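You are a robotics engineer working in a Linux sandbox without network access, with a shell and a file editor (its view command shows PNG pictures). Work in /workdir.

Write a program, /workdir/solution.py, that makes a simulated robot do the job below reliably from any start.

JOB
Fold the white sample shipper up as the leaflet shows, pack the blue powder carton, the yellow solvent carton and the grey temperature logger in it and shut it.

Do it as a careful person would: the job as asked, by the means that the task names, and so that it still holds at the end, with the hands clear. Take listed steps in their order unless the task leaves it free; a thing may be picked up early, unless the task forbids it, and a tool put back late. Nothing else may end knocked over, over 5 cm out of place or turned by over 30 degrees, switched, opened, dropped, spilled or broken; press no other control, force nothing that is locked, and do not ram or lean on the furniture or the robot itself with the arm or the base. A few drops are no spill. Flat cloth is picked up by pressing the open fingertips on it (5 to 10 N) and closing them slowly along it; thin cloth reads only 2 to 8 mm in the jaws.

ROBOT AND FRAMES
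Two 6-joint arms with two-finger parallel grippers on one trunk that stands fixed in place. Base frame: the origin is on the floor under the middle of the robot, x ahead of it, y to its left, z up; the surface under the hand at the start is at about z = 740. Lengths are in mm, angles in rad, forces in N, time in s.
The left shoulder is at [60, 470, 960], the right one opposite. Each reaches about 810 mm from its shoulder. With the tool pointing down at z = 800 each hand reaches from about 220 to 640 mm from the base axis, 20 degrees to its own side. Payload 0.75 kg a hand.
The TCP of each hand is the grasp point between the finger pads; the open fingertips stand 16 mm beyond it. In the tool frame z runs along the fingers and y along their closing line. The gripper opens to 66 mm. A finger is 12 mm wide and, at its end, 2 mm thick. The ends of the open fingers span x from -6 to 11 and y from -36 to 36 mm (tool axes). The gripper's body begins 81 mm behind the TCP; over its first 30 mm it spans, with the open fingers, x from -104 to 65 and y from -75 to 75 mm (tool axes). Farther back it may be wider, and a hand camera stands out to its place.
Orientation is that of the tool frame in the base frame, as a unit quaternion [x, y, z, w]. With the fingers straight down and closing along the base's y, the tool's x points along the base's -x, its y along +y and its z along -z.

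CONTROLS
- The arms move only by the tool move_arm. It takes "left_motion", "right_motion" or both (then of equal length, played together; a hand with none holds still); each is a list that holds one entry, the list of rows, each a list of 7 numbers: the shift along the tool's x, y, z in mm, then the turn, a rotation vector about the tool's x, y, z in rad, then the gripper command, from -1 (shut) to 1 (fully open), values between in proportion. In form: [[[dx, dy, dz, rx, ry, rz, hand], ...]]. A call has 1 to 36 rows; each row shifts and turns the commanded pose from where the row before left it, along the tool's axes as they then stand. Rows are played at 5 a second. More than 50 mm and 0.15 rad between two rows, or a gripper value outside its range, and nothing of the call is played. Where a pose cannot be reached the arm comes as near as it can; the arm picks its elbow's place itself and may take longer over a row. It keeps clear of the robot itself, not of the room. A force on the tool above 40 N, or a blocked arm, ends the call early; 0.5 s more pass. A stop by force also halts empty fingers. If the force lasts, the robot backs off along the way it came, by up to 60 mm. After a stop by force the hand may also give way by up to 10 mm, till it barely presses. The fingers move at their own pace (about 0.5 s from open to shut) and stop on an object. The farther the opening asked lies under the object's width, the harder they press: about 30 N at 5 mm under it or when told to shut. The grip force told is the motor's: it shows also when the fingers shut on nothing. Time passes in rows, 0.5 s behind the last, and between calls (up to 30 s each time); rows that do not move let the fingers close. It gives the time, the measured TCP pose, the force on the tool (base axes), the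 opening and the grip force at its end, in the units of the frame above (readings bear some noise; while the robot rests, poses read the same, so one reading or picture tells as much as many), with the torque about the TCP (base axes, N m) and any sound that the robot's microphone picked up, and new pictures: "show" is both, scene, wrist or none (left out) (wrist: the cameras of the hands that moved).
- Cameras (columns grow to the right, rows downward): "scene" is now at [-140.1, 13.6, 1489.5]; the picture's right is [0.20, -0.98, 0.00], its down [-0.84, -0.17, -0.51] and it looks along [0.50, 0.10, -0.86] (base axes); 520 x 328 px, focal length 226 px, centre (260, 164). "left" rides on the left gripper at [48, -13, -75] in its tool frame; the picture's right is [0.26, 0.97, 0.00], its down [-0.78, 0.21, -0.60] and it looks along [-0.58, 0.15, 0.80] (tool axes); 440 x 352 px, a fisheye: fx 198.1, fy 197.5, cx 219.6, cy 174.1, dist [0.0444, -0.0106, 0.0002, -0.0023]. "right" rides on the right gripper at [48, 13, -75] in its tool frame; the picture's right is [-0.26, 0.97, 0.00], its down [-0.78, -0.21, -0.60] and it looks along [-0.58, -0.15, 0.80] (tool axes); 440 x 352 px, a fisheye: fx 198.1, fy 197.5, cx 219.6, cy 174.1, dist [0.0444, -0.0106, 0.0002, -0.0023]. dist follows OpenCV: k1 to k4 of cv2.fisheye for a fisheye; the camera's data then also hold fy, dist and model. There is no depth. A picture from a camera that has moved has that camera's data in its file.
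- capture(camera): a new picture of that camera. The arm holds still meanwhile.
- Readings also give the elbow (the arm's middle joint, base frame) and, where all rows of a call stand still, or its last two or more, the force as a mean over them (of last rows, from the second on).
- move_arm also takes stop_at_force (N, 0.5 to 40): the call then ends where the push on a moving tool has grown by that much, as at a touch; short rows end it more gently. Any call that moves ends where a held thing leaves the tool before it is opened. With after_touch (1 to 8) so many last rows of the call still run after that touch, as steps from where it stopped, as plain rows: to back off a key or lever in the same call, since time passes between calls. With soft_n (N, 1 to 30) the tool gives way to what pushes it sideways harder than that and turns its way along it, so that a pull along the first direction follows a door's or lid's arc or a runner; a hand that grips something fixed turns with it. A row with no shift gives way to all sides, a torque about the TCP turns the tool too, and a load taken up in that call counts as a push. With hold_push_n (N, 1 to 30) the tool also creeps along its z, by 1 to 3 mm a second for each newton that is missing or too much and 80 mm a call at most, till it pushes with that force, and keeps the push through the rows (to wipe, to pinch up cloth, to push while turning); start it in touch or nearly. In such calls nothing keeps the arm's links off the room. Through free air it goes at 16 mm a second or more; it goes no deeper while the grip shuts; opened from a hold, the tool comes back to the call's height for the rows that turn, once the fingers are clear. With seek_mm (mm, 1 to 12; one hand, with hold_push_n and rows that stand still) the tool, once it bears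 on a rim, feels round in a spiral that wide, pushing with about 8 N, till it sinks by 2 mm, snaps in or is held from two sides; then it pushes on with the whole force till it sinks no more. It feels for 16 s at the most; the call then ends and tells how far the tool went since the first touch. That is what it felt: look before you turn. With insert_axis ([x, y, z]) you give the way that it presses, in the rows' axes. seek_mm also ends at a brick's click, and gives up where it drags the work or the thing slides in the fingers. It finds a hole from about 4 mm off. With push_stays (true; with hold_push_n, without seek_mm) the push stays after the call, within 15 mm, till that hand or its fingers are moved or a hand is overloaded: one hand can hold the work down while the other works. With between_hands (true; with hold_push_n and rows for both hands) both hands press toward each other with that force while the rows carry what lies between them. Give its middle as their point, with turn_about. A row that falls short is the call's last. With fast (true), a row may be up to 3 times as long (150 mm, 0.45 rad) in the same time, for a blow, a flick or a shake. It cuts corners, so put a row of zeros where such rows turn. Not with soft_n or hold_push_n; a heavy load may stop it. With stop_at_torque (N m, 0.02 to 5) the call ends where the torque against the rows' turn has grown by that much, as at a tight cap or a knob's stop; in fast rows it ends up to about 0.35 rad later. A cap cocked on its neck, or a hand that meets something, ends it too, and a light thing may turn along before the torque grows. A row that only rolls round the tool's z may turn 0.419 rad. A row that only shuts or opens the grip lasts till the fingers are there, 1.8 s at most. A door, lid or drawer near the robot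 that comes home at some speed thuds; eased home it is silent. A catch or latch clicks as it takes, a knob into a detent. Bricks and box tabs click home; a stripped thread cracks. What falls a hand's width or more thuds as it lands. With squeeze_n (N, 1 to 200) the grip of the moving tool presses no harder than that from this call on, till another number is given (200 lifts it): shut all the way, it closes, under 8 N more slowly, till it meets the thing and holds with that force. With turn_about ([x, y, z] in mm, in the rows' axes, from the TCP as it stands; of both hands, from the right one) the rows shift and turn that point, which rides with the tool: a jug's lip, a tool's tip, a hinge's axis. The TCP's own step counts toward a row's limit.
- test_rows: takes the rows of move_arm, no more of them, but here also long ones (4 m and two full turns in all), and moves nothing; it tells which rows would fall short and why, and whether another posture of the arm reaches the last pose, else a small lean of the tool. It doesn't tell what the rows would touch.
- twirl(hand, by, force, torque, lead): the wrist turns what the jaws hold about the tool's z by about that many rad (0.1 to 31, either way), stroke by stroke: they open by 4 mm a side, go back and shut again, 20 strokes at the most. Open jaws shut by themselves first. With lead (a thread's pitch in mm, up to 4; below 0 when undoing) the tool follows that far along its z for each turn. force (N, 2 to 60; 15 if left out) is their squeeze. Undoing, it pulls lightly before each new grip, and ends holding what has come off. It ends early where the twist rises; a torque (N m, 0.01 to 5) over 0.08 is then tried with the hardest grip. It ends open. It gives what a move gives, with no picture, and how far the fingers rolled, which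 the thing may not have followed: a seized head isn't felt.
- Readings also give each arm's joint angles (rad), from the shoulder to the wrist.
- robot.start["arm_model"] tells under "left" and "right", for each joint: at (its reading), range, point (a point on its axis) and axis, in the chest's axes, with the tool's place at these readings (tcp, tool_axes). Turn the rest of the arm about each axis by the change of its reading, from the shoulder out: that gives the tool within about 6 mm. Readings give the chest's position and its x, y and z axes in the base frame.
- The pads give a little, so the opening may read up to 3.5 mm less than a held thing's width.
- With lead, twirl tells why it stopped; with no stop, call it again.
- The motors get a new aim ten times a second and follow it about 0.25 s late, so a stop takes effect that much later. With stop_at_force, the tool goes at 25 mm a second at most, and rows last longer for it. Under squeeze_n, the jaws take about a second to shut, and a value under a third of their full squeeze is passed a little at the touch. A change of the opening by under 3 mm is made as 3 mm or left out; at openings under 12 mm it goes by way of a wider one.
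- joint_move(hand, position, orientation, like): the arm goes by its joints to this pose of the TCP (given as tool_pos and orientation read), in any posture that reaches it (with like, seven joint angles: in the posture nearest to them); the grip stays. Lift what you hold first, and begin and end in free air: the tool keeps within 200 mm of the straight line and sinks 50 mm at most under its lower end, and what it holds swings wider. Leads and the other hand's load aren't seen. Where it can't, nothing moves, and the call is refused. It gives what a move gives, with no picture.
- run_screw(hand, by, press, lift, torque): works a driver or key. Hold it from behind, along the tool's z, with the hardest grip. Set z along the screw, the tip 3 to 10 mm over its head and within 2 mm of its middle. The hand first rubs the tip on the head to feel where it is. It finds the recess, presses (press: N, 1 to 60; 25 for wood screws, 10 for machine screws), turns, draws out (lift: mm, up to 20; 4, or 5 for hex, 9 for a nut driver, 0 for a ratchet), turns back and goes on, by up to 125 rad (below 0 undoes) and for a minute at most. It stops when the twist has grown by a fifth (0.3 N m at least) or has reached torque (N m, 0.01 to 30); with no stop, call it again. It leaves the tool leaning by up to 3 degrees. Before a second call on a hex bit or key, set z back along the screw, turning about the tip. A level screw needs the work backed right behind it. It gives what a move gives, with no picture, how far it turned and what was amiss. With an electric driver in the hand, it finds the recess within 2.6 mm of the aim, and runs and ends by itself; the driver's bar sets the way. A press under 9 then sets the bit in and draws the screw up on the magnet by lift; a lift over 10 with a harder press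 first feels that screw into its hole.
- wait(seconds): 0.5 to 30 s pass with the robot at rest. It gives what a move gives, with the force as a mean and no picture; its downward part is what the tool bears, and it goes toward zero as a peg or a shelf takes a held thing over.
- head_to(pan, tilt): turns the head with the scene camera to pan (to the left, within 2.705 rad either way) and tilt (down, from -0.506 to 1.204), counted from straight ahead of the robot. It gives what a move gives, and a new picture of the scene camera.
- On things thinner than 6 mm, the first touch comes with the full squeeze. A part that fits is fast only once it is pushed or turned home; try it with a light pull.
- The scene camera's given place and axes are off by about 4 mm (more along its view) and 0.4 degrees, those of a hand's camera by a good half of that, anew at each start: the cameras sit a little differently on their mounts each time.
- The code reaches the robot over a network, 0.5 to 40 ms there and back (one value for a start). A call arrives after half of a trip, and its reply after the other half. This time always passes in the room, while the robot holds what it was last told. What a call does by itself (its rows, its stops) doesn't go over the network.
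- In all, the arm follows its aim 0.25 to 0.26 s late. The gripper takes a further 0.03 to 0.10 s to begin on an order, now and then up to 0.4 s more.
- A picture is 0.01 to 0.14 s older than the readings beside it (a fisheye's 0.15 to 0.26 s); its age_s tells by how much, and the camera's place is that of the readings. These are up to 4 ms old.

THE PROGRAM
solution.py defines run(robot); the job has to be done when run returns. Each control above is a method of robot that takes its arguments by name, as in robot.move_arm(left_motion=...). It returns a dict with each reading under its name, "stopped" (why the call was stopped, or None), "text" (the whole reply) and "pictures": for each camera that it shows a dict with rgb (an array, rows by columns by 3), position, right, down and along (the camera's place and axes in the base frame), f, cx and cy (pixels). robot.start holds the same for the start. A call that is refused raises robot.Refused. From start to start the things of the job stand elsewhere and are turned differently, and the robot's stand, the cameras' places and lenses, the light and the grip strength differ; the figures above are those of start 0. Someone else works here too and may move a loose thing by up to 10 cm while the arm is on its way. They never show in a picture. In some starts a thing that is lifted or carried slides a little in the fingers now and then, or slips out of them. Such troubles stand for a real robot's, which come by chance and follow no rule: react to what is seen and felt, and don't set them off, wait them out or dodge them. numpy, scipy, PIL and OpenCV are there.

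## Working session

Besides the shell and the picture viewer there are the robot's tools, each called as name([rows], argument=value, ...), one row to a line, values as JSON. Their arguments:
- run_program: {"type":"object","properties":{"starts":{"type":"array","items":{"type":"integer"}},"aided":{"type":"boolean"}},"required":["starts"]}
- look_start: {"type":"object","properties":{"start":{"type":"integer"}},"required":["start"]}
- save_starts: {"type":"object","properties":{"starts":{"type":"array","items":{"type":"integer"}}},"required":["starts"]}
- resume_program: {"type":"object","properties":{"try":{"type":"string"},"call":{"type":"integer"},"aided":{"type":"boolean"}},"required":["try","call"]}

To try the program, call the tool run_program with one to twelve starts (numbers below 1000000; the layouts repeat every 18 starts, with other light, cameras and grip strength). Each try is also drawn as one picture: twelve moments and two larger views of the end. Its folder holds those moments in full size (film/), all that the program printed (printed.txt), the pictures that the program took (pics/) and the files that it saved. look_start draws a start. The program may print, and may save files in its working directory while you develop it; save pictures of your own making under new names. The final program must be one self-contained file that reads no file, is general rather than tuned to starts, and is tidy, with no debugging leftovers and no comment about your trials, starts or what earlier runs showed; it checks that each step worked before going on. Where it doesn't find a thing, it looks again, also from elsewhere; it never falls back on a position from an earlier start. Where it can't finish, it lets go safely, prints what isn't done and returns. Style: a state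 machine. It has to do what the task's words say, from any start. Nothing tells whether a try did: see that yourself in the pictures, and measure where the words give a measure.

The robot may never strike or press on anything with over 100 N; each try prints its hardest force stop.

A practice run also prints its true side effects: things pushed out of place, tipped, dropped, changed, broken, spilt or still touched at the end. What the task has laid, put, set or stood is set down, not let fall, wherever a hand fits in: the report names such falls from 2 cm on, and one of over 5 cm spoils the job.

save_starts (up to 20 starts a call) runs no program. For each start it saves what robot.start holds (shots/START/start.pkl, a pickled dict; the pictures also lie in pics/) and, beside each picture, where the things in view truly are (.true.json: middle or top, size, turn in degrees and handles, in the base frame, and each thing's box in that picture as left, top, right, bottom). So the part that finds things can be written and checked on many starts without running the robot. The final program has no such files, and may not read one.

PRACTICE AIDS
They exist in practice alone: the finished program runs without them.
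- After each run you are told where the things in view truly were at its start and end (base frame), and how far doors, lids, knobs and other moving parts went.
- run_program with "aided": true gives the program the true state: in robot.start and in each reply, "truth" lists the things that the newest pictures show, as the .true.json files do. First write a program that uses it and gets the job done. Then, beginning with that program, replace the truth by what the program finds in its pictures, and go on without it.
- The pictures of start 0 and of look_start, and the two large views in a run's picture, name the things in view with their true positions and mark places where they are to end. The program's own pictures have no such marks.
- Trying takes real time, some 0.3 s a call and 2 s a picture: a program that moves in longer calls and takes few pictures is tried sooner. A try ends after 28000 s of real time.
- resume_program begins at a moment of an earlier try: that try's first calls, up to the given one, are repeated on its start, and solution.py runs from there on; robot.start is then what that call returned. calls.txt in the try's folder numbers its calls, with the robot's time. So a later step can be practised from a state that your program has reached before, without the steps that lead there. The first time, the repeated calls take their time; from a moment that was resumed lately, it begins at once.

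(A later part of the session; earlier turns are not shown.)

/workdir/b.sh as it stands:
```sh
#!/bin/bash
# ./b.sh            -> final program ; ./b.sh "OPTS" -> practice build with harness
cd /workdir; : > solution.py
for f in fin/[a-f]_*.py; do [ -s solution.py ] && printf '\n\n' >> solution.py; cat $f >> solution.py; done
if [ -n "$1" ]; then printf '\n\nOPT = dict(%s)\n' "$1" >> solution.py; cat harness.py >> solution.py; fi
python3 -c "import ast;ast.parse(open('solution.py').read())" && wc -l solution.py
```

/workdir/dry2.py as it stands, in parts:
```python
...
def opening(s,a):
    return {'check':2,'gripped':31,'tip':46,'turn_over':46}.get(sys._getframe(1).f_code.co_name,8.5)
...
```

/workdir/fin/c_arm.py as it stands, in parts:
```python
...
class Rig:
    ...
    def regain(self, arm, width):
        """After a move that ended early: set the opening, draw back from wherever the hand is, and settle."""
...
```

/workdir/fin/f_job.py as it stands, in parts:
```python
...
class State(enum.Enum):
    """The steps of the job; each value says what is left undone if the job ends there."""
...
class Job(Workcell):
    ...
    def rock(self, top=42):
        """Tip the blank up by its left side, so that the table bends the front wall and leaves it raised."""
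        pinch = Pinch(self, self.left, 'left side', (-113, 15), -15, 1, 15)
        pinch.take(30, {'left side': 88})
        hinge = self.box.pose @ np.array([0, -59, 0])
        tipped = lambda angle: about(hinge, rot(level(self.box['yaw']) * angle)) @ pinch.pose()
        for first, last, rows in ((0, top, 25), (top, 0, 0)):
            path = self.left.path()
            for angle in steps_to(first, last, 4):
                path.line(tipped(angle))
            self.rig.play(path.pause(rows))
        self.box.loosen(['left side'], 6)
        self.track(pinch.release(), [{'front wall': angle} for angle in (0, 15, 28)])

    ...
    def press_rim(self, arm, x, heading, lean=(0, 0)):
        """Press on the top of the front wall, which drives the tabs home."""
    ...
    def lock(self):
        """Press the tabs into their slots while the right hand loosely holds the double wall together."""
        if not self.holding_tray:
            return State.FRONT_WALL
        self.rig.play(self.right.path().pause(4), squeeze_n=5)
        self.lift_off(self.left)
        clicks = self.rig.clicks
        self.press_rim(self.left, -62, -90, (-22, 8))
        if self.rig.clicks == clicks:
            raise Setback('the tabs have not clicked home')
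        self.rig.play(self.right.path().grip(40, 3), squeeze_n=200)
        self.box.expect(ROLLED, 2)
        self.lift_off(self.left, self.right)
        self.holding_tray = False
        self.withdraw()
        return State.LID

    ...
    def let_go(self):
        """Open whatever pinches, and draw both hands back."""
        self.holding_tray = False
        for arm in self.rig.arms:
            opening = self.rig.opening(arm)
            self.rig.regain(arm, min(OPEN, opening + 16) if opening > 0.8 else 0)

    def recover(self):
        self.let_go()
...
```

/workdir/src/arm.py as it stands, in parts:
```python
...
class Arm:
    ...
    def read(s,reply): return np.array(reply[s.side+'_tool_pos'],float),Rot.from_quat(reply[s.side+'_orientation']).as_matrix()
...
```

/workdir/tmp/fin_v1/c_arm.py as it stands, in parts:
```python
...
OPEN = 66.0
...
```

```bash
cd /workdir && cat fin/b_vis.py; cat mo.py tmp/ld.py
```

```text
# ---------------------------------------------------------------------------- pictures

BRIGHT, DIM, DARK = 2, 1, 0
MAP_STEP = 4.0
MAP_X, MAP_Y = np.arange(40, 960, MAP_STEP), np.arange(-640, 760, MAP_STEP)
MAP_POINTS = np.stack([*np.meshgrid(MAP_X, MAP_Y, indexing='ij'), np.full((len(MAP_X), len(MAP_Y)), TABLE)], -1)


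def sample(image, pixels):
    """Bilinear lookup at (column, row) positions; zero outside the image."""
    flat = pixels.reshape(len(pixels), -1, 2).astype(np.float32)
    return cv2.remap(image, flat[..., 0], flat[..., 1], cv2.INTER_LINEAR).reshape(pixels.shape[:-1] + image.shape[2:])


def map_pixels(points):
    return (points[..., 1::-1] - [MAP_Y[0], MAP_X[0]]) / MAP_STEP


def ramp(values, low, high):
    return np.clip((values - low) / (high - low), 0, 1).astype(np.float32)


def picture_pose(picture):
    axes = np.array([picture['right'], picture['down'], picture['along']], float).T
    return Pose(picture['position'], Rotation.from_matrix(axes).as_matrix())


class View:
    """One picture, with soft masks for the teal table, white card, grey things, and blue and yellow print.

    `brink` is the x of the table's front edge; nearer things are seen against the floor or the robot.
    """

    def __init__(self, camera, picture, mount, brink):
        self.camera, self.brink = camera, brink
        self.focal = np.array([picture['f'], picture.get('fy', picture['f'])])
        self.centre = np.array([picture['cx'], picture['cy']]) - (0 if 'dist' in picture else 0.5)
        self.fisheye = picture.get('dist')
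        self.read = self.pose = picture_pose(picture)
        self.joints = None if mount is None else inverse(camera, self.read @ mount.inverse())
        self.jitter = np.zeros(6)
        self.rgb = np.asarray(picture['rgb'], np.float32)
        self.light = self.rgb @ np.float32([0.6, 0.2, 0.2])
        self._classify()

    def _classify(self):
        smooth = cv2.GaussianBlur(self.rgb, (0, 0), 0.5 if self.fisheye is None else 1.0) + 4
        red, green, blue = np.moveaxis(smooth, -1, 0)
        cyan, cold = np.log(green / red), np.log(blue / green)
        likely = (cyan > 0.17) & (cyan < 0.9) & (abs(cold) < 0.25) & (green > 50)
        on_work_area = self.project(MAP_POINTS[60:140, 95:280].reshape(-1, 3)).round().astype(int)
        on_work_area = on_work_area[((on_work_area >= 0) & (on_work_area < red.shape[::-1])).all(1)]
        area = np.zeros(red.shape, np.uint8)
        area[on_work_area[:, 1], on_work_area[:, 0]] = 1
        likely &= cv2.dilate(area, np.ones((5, 5), np.uint8)) > 0
        if likely.sum() < 300:
            self.table = self.card = self.grey = self.blue = self.yellow = np.zeros(red.shape, np.float32)
            return
        likely &= green > 0.65 * np.percentile(green[likely], 80)
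        colour = np.median(smooth[likely], axis=0)
        tint = np.log(colour[1] / colour[0])
        cyan, cold = cyan / tint, cold - np.log(colour[2] / colour[1])
        cold *= 1 + 1.5 * ramp(blue, 225, 255) * (cold > 0)
        self.blue = ramp(cold, 0.12, 0.25) * ramp(blue / colour[2], 0.5, 0.7)
        self.yellow = ramp(-cold, 0.25, 0.5) * ramp(red / colour[0], 0.8, 1.2)
        self.table = ramp(cyan, 0.5, 0.8) * ramp(abs(cold), 0.2, 0.1) * ramp(green / colour[1], 0.4, 0.55)
        self.card = ramp(cyan, 0.7, 0.45) * ramp(red / colour[0], 1.1, 1.4)
        self.grey = ramp(cyan, 0.7, 0.45) * ramp(red / colour[0], 0.85, 1.15)

    def project(self, points):
        local = (points - self.pose.p) @ self.pose.R
        across = np.hypot(local[..., 0], local[..., 1]) + 1e-9
        angle = np.minimum(np.arctan2(across, local[..., 2]), 1.45)
        if self.fisheye is None:
            radius = np.tan(angle)
        else:
            radius = angle * np.polyval([*self.fisheye[::-1], 1], angle ** 2)
        return self.centre + self.focal * local[..., :2] * (radius / across)[..., None]

    def from_above(self, mask):
        """A mask laid out on the table's plane."""
        return sample(mask, self.project(MAP_POINTS))

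    def shadow(self, points, height=TABLE):
        """Where points appear to lie on a level plane."""
        rays = points - self.pose.p
        return self.pose.p + rays * (height - self.pose.p[2]) / np.minimum(rays[..., 2:], -1)


def face_light(frame, eye):
    """How bright the face of a panel that the eye sees should be, and whether that is its inner face."""
    inner = (eye - frame.p) @ frame.R[:, 2] > 0
    rising = frame.R[2, 2] if inner else -frame.R[2, 2]
    return (BRIGHT if rising > 0.5 else DIM if inner and rising > -0.35 else DARK), inner


def first_hit(body, frames, eye, points):
    """Along the rays through the points: how far the first panel lies (1 at the point), and its light."""
    depth, light = np.full(len(points), np.inf), np.full(len(points), DARK)
    for panel, (mask, corner) in body.stencils.items():
        shade, inner = face_light(frames[panel], eye)
        origin, rays = frames[panel].inverse() @ eye, (points - eye) @ frames[panel].R
        reach = (body.thickness * inner - origin[2]) / np.where(abs(rays[:, 2]) < 1e-6, 1e-6, rays[:, 2])
        spots = np.clip(origin[:2] + rays[:, :2] * reach[:, None] - corner, -9, 999)
        hit = (sample(mask, spots) > 0.3) & (reach > 0) & (reach < depth)
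        depth[hit], light[hit] = reach[hit], shade
    return depth, light


class Outline:
    """Points on a body's visible edges in a view, each with the way from bright to dark in the picture."""

    def __init__(self, view, body, changes=None):
        frames, eye = body.frames(changes), view.pose.p
        parts = []
        for index, (panel, (rim, ways, cut)) in enumerate(body.rims.items()):
            frame = frames[panel]
            shade, inner = face_light(frame, eye)
            near, far = (frame @ (rim + UP * body.thickness * top) for top in (inner, not inner))
            parts.append((near, far, ways @ frame.R.T, np.cross(ways, UP) @ frame.R.T, cut,
                          np.full(len(rim), shade), np.full(len(rim), index)))
        near, far, ways, outs, cut, shade, panels = (np.concatenate(column) for column in zip(*parts))
        sideways = unit(np.cross(near - eye, ways))
        sideways *= np.sign((sideways * outs).sum(1))[:, None]
        pixel = np.linalg.norm(near - eye, axis=1) / view.focal[0]
        rim_width = np.maximum(((far - near) * sideways).sum(1), 0) / pixel
        step = sideways * pixel[:, None]
        seen = first_hit(body, frames, eye, near - outs)[0] > 0.99
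        depth, inside = first_hit(body, frames, eye, near - 2 * step)
        seen &= np.isfinite(depth) & (depth > 0.95) & (inside >= shade) & (pixel > 0.2)
        depth, outside = first_hit(body, frames, eye, near + (rim_width[:, None] + 2) * step)
        seen &= depth > 0.97
        free = np.isinf(depth)
        falling = (shade > DARK) & ((outside == DARK) | (cut & (rim_width > 2)))
        rising = (shade == DARK) & (outside == BRIGHT) & cut
        points = near + step * (rim_width * rising)[:, None]
        pixels = view.project(points)
        along = unit(view.project(points + ways) - pixels)
        across = np.stack([along[:, 1], -along[:, 0]], 1)
        across *= (np.sign(((view.project(points + step) - pixels) * across).sum(1)) * (1 - 2 * rising))[:, None]
        keep = seen & (falling | rising) & ((pixels > 3) & (pixels < np.array(view.rgb.shape[1::-1]) - 4)).all(1)
        self.points, self.pixels, self.across, self.panels = points[keep], pixels[keep], across[keep], panels[keep]
        self.free, self.rim_width = free[keep], rim_width[keep]
        self.over_brink = view.shadow(self.points)[:, 0] < view.brink + 12

    def backdrop(self, view, pixels):
        """How much the pixels that belong to each point look like what lies behind the body there."""
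        return np.where(self.over_brink[:, None], 1 - sample(view.card, pixels), sample(view.table, pixels))

    def find_edges(self, view, reach):
        """How far from each point the bright card ends, and where such an edge shows at all."""
        steps = np.arange(-reach - 3, reach + 3.1, 0.5)
        line = self.pixels[:, None] + steps[:, None] * self.across[:, None]
        along = self.across[:, None, ::-1] * [1, -1]
        before, light, after = (sample(view.light, line + shift * along) for shift in (-1, 0, 1))
        light = (before + 2 * light + after) / 4
        drop, sideways = light[:, 4:-8] - light[:, 8:-4], abs(before - after)[:, 6:-6]
        beyond = self.backdrop(view, line[:, 6:-6] + (self.rim_width[:, None, None] + 2.5) * self.across[:, None])
        valid = np.where(self.free[:, None], beyond > 0.5, reach <= 3) & (sample(view.card, line[:, 3:-9]) > 0.5)
        merit = drop * valid * (drop > 2 * sideways) * (1 - 0.5 * (steps[6:-6] / (reach + 1)) ** 2)
        best = np.clip(merit.argmax(1), 1, merit.shape[1] - 2)
        rows = np.arange(len(best))
        before, peak, after = (drop[rows, best + k] for k in (-1, 0, 1))
        found = (merit[rows, best] > 15) & (peak >= 0.9 * np.maximum(before, after))
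        fine = np.clip(0.5 * (before - after) / np.minimum(before - 2 * peak + after, -1e-3), -1, 1)
        return steps[6:-6][best] + 0.5 * fine, found

    def agreement(self, view):
        """Counts of free edge points with card inside and none outside, and with table on both sides."""
        if not self.free.any():
            return 0.0, 0.0
        gap = 1.5 if view.fisheye is None else 4
        inner, outer = self.pixels - gap * self.across, self.pixels + (gap + self.rim_width[:, None]) * self.across
        return (sample(view.card, inner) @ (self.backdrop(view, outer[:, None])[:, 0] * self.free),
                sample(view.table, inner) @ (sample(view.table, outer) * self.free))


class Eyes:
    """Fits bodies to pictures, and learns how the joints and cameras are off their readings.

    The errors of a camera are six joint offsets, its shift and turn on the mount, and the
    number of pixels by which bright card bleeds over an edge.
    """

    HAND_DOUBT = [1.2, 1.2, 1.2, 1.8, 1.8, 1.8, 1.5, 1.5, 3.0, 0.25, 0.25, 0.25, 0.4]
    SCENE_DOUBT = [1e-3] * 6 + [4, 4, 6, 0.4, 0.4, 0.4, 0.3]
    JITTER = np.array([0.5, 0.5, 0.5, 0.12, 0.12, 0.12])
    BLOCKS = {'left': slice(0, 13), 'right': slice(13, 26), 'scene': slice(26, 39)}

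    def __init__(self, start):
        self.errors, self.brink = np.zeros(39), 0.0
        self.cov = np.diag(np.square(2 * self.HAND_DOUBT + self.SCENE_DOUBT))
        self.mounts = {side: read_tool(start, side).inverse() @ picture_pose(start['pictures'][side]) for side in SIGN}

    def joint_offsets(self, side):
        return self.errors[self.BLOCKS[side]][:6].copy()

    def view(self, camera, picture):
        view = View(camera, picture, self.mounts.get(camera), self.brink)
        self._place(view, self.errors)
        return view

    def _place(self, view, errors):
        """Set the view's pose, and give the camera's twist for each error and each jitter."""
        own, pose, twists = errors[self.BLOCKS[view.camera]], view.read, np.zeros((18, 6))
        if view.joints is not None:
            tool, axes, origins = chain(view.camera, view.joints + own[:6])
            pose = tool @ self.mounts[view.camera]
            twists[:6] = np.hstack([np.cross(origins, axes), axes]) * RAD
        pose = pose @ Pose(own[6:9], rot(own[9:12]))
        view.pose = Pose(pose.p + view.jitter[:3], rot(view.jitter[3:]) @ pose.R)
        for first, axes in ((6, pose.R.T), (12, np.eye(3))):
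            twists[first:first + 3, :3] = axes
            twists[first + 3:first + 6] = np.hstack([np.cross(view.pose.p, axes), axes]) * RAD
        return twists

    @staticmethod
    def _body_slopes(body, wrenches, panels):
        """How the outline's points move outward with each entry of the body's state."""
        frames = body.frames()
        turn = lambda point, axis: wrenches @ np.r_[np.cross(point, axis), axis] * RAD
        slopes = [wrenches[:, 0], wrenches[:, 1], turn(body.pose.p, UP)]
        for hinge in body.hinges:
            point, axis = body.crease(hinge)
            carried = np.array([body.carries(hinge, panel) for panel in body.panels])
            slopes.append(turn(frames[hinge] @ point, frames[hinge].R @ axis) * carried[panels])
        return np.stack(slopes, 1)

    def fit(self, body, views, reaches=(10, 6, 3, 2, 2), learn=False):
        """Adjust the body's state to the edges in the views, and count the edge points that match.

        With `learn`, the errors of joints and cameras found on the way are kept.
        """
        keys, size = list(body.state), len(body.state)
        prior = np.r_[self.errors, [body[key] for key in keys], np.zeros(6 * len(views))]
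        guess = np.r_[prior[:39 + size], np.ravel([view.jitter for view in views])]
        stiffness = np.diag(np.r_[np.ones(39), list(body.doubt.values()), np.tile(self.JITTER, len(views))] ** -2.0)
        stiffness[:39, :39] = np.linalg.inv(self.cov)
        for reach in reaches:
            rows, misses, noise, spread = [np.zeros((0, len(guess)))], [[]], [[]], [[]]
            for number, view in enumerate(views):
                twists = self._place(view, guess)
                outline = Outline(view, body)
                if not len(outline.points):
                    continue
                pixels = max(1.5, reach / 2) if view.fisheye is None else reach
                offsets, found = outline.find_edges(view, pixels)
                points, across = outline.points[found], outline.across[found]
                slope = np.stack([((view.project(points + step) - outline.pixels[found]) * across).sum(1)
                                  for step in np.eye(3) * 0.1], 1) / 0.1
                wrenches = np.hstack([slope, np.cross(points, slope)])
                block, own = self.BLOCKS[view.camera], 39 + size + 6 * number
                row = np.zeros((len(points), len(guess)))
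                row[:, block] = np.c_[-wrenches @ twists[:12].T, np.ones(len(points))]
                row[:, 39:39 + size] = self._body_slopes(body, wrenches, outline.panels[found])
                row[:, own:own + 6] = -wrenches @ twists[12:].T
                rows.append(row)
                misses.append(offsets[found] - guess[block][12])
                noise.append(np.hypot(0.6, 0.8 * np.linalg.norm(slope, axis=1)))
                spread.append(np.full(len(points), pixels / 4))
            rows, misses, noise, spread = (np.concatenate(part) for part in (rows, misses, noise, spread))
            step = np.zeros(len(guess))
            for tolerance in (3, 1.5, 1, 1):
                weight = 1 / (1 + ((misses - rows @ step) / (tolerance * np.maximum(spread, noise / 2))) ** 2) / noise ** 2
                normal = stiffness + rows.T @ (rows * weight[:, None])
                step = np.linalg.solve(normal, rows.T @ (weight * misses) + stiffness @ (prior - guess))
            guess += step
            body.state.update(zip(keys, guess[39:]))
            for view, jitter in zip(views, guess[39 + size:].reshape(-1, 6)):
                view.jitter = jitter.copy()
        cov = np.linalg.inv(normal)
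        body.doubt.update(zip(keys, np.sqrt(np.diag(cov)[39:])))
        for view in views:
            self._place(view, guess)
        if learn:
            self.errors, self.cov = guess[:39], cov[:39, :39]
        return int((abs(misses - rows @ step) < noise).sum())

    def learn_height(self, side, slopes, miss):
        """Take in that a fingertip which touches a known surface reads `miss` too low."""
        row = np.zeros(39)
        row[self.BLOCKS[side]][:6] = slopes
        gain = self.cov @ row / (row @ self.cov @ row + 0.7 ** 2)
        self.errors = self.errors + gain * miss
        self.cov = self.cov - np.outer(gain, row @ self.cov)


def search(view, body, yaws, shifts):
    """Score the body's silhouette for these yaws and shifts on the table; best (score, x, y, yaw) first."""
    card, table = (cv2.GaussianBlur(view.from_above(mask), (0, 0), 0.8) for mask in (view.card, view.table))
    results = []
    for yaw in yaws:
        outline = Outline(view, body, {'yaw': yaw})
        chosen = np.flatnonzero(outline.free)[::2]
        if len(chosen) < 5:
            continue
        spots = view.shadow(outline.points[chosen])
        ahead = np.stack([((view.project(spots + step) - outline.pixels[chosen]) * outline.across[chosen]).sum(1)
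                          for step in np.eye(3)], 1) * [1, 1, 0]
        inner, outer = (map_pixels(spots + way * 8 * unit(ahead)) + shifts[:, None, ::-1] / MAP_STEP for way in (-1, 1))
        scores = (sample(card, inner) * sample(table, outer) - 0.7 * sample(table, inner)).sum(1)
        results.append((scores.max(), *(shifts[scores.argmax()] + [body['x'], body['y']]), yaw))
    return sorted(results, reverse=True)


def align(view, body):
    """Shift a hand camera's view so that it roughly agrees with the body; tell whether it shows the body."""
    found = search(view, body, body['yaw'] + np.arange(-8, 9, 2), grid(48, 4))
    if not found or found[0][0] < 12:
        return False
    _, x, y, yaw = found[0]
    moved = body.pose @ (on_table(x, y, yaw).inverse() @ view.pose.p)
    view.jitter = np.r_[moved - view.pose.p, 0, 0, body['yaw'] - yaw]
    return True


def grid(reach, step):
    line = np.arange(-reach, reach + 0.1, step)
    return np.array(list(itertools.product(line, line)))


def mask_of(points, margin=0):
    """The convex hull of points as a mask on the map of the table, grown by a margin."""
    mask = np.zeros(MAP_POINTS.shape[:2], np.uint8)
    hull = cv2.convexHull(map_pixels(points).round().astype(np.int32))
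    cv2.fillConvexPoly(mask, hull, 1)
    cv2.polylines(mask, [hull], True, 1, 1 + 2 * round(margin / MAP_STEP))
    return mask > 0


def footprint(view, body, margin):
    """The part of the table's map that a body hides."""
    frames = body.frames()
    return np.any([mask_of(view.shadow(frames[panel] @ rim), margin) for panel, (rim, _, _) in body.rims.items()], 0)


def blobs(mask):
    """The connected parts of a mask, largest first."""
    count, labels, stats, _ = cv2.connectedComponentsWithStats(mask.astype(np.uint8))
    return [labels == k for k in sorted(range(1, count), key=lambda k: -stats[k, 4])[:12]]


def grown(mask, cells):
    return cv2.dilate(mask.astype(np.uint8), np.ones((2 * cells + 1,) * 2, np.uint8)) > 0


class Table:
    """The table top as the scene camera shows it, and what stands at its back."""

    def __init__(self, view, blank):
        covered = footprint(view, blank, 8)
        teal = view.from_above(view.table) > 0.7
        top = blobs(grown(~grown(~teal, 2), 2) | covered)[0]
        self.edge = cv2.convexHull(MAP_POINTS[top & ~covered][:, :2].astype(np.float32))
        self.front = self.edge[:, 0, 0].min()
        white = (view.from_above(view.card) > 0.5) & ~covered & (MAP_POINTS[..., 0] > 480)
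        standing = sum((blob for blob in blobs(white) if blob.sum() > 500), np.zeros_like(white)) > 0
        foot = MAP_POINTS[standing & grown(top, 2)][::3]
        self.back = foot[abs(foot[:, 1] - 50) < 250, 0].min(initial=self.front + 420)
        self.wall = (foot[:, None] + np.outer(np.arange(0, 300, 30), [0.15, 0, 1])).reshape(-1, 3)

    def margin(self, point):
        """How far inside the table's visible edge a point lies."""
        return cv2.pointPolygonTest(self.edge, (float(point[0]), float(point[1])), True)


def item_colour(view, name):
    return {'blue carton': view.blue, 'yellow carton': view.yellow}.get(name, view.card)


def closed(image, size):
    return cv2.morphologyEx(image, cv2.MORPH_CLOSE, cv2.getStructuringElement(cv2.MORPH_ELLIPSE, (size, size)))


def item_evidence(view, item, points, tray):
    """How much these points speak for or against an item. In the tray, only colour or print tell it from card."""
    own, pixels = item_colour(view, item.name), view.project(points)
    others = sum(colour for colour in (view.blue, view.yellow) if colour is not own)
    if tray is None:
        return closed(sample(np.maximum(own, 0.8 * view.grey * (1 - others)) - view.table - others, pixels), 9)
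    if item.name == 'logger':
        paper = closed(view.light, 7)
        floor = (abs(tray.inverse() @ points - [0, 3, 0])[..., :2] < [76, 46]).all(-1)
        marks = sample(ramp(1 - view.light / (paper + 10), 0.12, 0.22) * closed(view.grey, 7), pixels) * floor
    else:
        marks = sample(own, pixels)
    return 1.3 * closed(marks, 17) - 2 * closed(sample(others, pixels), 17) - 0.3


def match_item(view, item, reach, tray=None):
    """Set the item to its best place within reach of its present one; give the share of it that shows."""
    step, half = 1.5, 70 + reach
    line = np.arange(-half, half + 0.1, step)
    middle = item.pose @ (UP * item.thickness)
    evidence = item_evidence(view, item, middle + np.stack([*np.meshgrid(line, line), np.zeros((len(line),) * 2)], -1), tray)
    outline = np.array([(x, y, 0) for x, y in item.panels['base'][3]])
    results = []
    for yaw in np.arange(0, 180, 3):
        top, bottom = (view.shadow(on_table(item['x'], item['y'], yaw) @ (outline + UP * z), middle[2])
                       for z in (item.thickness, 0))
        template = np.zeros((len(line) - 2 * int(reach / step),) * 2, np.float32)
        for corners, weight in ((np.vstack([top, bottom]), 0.3), (top, 1.0)):
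            spots = ((corners - middle)[:, :2] / step + (len(template) - 1) / 2) * 8
            cv2.fillConvexPoly(template, cv2.convexHull(spots.astype(np.int32)), weight, shift=3)
        scores = cv2.GaussianBlur(cv2.matchTemplate(evidence, template, cv2.TM_CCORR), (0, 0), 1)
        _, score, _, place = cv2.minMaxLoc(scores)
        results.append((score, *((np.array(place) - (len(scores) - 1) / 2) * step), yaw, score / template.sum()))
    results = np.array(results)
    results[:, 0] += np.roll(results[:, 0], 1) + np.roll(results[:, 0], -1)
    _, dx, dy, yaw, share = results[results[:, 0].argmax()]
    item.state.update(x=item['x'] + dx, y=item['y'] + dy, yaw=yaw)
    return share


def find_item(view, item, table, others):
    """Look for an item anywhere on the table, but not where other bodies are; tell whether it was found."""
    mask = view.from_above(item_colour(view, item.name)) > 0.4
    if item.name == 'logger':
        mask &= ~grown(view.from_above(np.maximum(view.blue, view.yellow)) > 0.4, 4)
        mask &= ~np.any([footprint(view, body, 6) for body in others], 0)
    teal = view.from_above(view.table)
    best = (0.12, None)
    for blob in blobs(grown(mask, 1)):
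        middle = MAP_POINTS[blob].mean(0)
        if 40 < blob.sum() < 600 and table.margin(middle) > -70 and middle[0] < table.back + 40:
            item.state.update(zip('xy', view.shadow(middle, TABLE + item.thickness)))
            share = match_item(view, item, 24)
            surround = teal[footprint(view, item, 28) & ~footprint(view, item, 16)].mean()
            if share > 0.3:
                best = max(best, (share * surround, dict(item.state)), key=lambda entry: entry[0])
    item.state.update(best[1] or {})
    return best[1] is not None
"""mo.py RUN scale cols 214r 214s ... -> tmp/a.png (pictures saved by the harness, by call number)"""
import sys,cv2,pickle,numpy as np
d=sys.argv[1];k=float(sys.argv[2]);n=int(sys.argv[3]);ims=[]
for f in sys.argv[4:]:
    cam={'r':'right','l':'left','s':'scene','S':'scene'}[f[-1]]
    im=cv2.imdecode(pickle.load(open(f'runs/{d}/c{f[:-1]}_{cam}.pic','rb'))['rgb'],1)[:,:,::-1]
    if f[-1]=='s': im=cv2.resize(im[110:260,195:382],(440,352),interpolation=cv2.INTER_CUBIC)
    elif f[-1]=='S': im=cv2.resize(im[:,55:465],(440,352))
    else: im=im[::-1,::-1]
    im=cv2.resize((255*(im/255.)**.8).astype(np.uint8),None,fx=k,fy=k,interpolation=cv2.INTER_CUBIC);cv2.putText(im,f,(3,14),0,.5,(0,255,255),1);ims.append(im)
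while len(ims)%n: ims.append(ims[0]*0)
cv2.imwrite('tmp/a.png',np.vstack([np.hstack(ims[i:i+n]) for i in range(0,len(ims),n)]))
import sys,glob,pickle
for f in sorted(glob.glob('fin/[a-f]_*.py')): exec(compile(open(f).read(),f,'exec'))
exec(open('tv.py').read().split('\n',2)[2]);import json
class _Un(pickle.Unpickler):
    def persistent_load(s,k): return None if k=='robot' else globals()[k]
    def find_class(s,m,n): return globals()[n] if n in globals() and not m.startswith(('numpy','collections','builtins')) else super().find_class(m,n)
def snap(run,k): return _Un(open(f'runs/{run}/snap{k}.pkl','rb')).load()[0]
def pic(run,k,cam):
    p=pickle.load(open(f'runs/{run}/c{k}_{cam}.pic','rb'));p['rgb']=cv2.imdecode(p['rgb'],1);return p
def replies(run):
    out={};f=open(f'runs/{run}/replies.pkl','rb')
    while True:
        try: r=pickle.load(f);out[r[0]]=r[1:]
        except EOFError: return out
```

```bash
cd /workdir && python3 - <<'E'
import re
p='fin/f_job.py';s=open(p).read()
s=s.replace("self.press_rim(self.left, -62, -90, (-22, 8))","self.press_rim(self.left, -62, 90, (-22, 8))")
s=s.replace("(-113, 15), -15, 1, 15)","(-113, 15), -25, 1, 15)")
open(p,'w').write(s)
E
python3 dry2.py 724 0; python3 dry2.py 590 1 q
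```

```text
place.slide.drag 37 {}
place.slide.stroke 147 {}
place.slide.withdraw 13 {}
sides.hold_down 54 {'lbox': 25}
sides.work 55 {}
sides.work.bite 54 {}
sides.work.lift 42 {'hands': 23}
sides.work.turn_over 54 {'hands': 19}
sides.lift_off 10 {'lbox': 25}
sides.withdraw 29 {}
front_ears.slide.stroke 79 {'lbox': 13, 'rbox': 24}
front_ears.slide.withdraw 12 {}
front_ears.hold_down 26 {}
front_ears.ears.take 51 {'rplate': 24}
front_ears.ears.fold 90 {'rplate': 25, 'hands': 22}
front_ears.lift_off 5 {}
front_ears.withdraw 14 {}
back_ears.slide.stroke 44 {'rbox': 24}
back_ears.slide.withdraw 15 {}
back_ears.hold_down 24 {}
back_ears.ears.take 49 {'lplate': 25}
back_ears.ears.fold 90 {'lplate': 25}
back_ears.lift_off 5 {}
back_ears.withdraw 14 {}
front_wall.rock.take 29 {'lplate': 23}
front_wall.rock 47 {'lplate': 24}
front_wall.rock.release 9 {'lplate': 24}
front_wall.hold_down 38 {}
front_wall 57 {'hands': 17}
lock 7 {'hands': 24}
lock.lift_off 10 {'lplate': 22, 'hands': 24}
lock.press_rim 54 {'lplate': 22, 'hands': 12}
lock.withdraw 25 {}
lid.move_tray 39 {}
lid 34 {}
lid.take 22 {}
lid.fold 38 {'lbox': 9}
lid.fold.release 8 {}
tucks 21 {}
tucks.move_tray 29 {}
tucks.take 51 {}
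tucks.fold 71 {'lbox': 14, 'hands': 20}
tucks.fold.release 16 {}
tucks.let_tray_go 7 {}
tucks.press_rim 30 {}
tucks.lift_off 5 {}
tucks.withdraw 13 {}
pack.run 219 {'rbox': 15}
pack.withdraw 48 {}
shut 105 {'ritem': 21, 'llow': 19, 'lbox': -11, 'litem': 19}
shut.lift_off 10 {'lbox': -10, 'litem': 19, 'ritem': 21}
shut.withdraw 12 {}
rows 2067
lock.press_rim 54 {'hands': 11}
lid.fold 38 {'lbox': 9}
shut 105 {'lbox': -11}
shut.lift_off 10 {'lbox': -10}
rows 2038
```

```bash
cd /workdir && python3 - <<'E'
p='fin/f_job.py';s=open(p).read()
s=s.replace("""            opening = self.rig.opening(arm)
            self.rig.regain(arm, min(OPEN, opening + 16) if opening > 0.8 else 0)
""","""            opening = self.rig.opening(arm)
            astride = arm is self.right and self.state in (State.FRONT_WALL, State.LOCK)
            self.rig.regain(arm, OPEN if astride else min(OPEN, opening + 16) if opening > 0.8 else 0)
""")
open(p,'w').write(s)
E
./b.sh "show=['front_wall','lock'], split=6, setbacks=2"
```

```text
2004 solution.py
```

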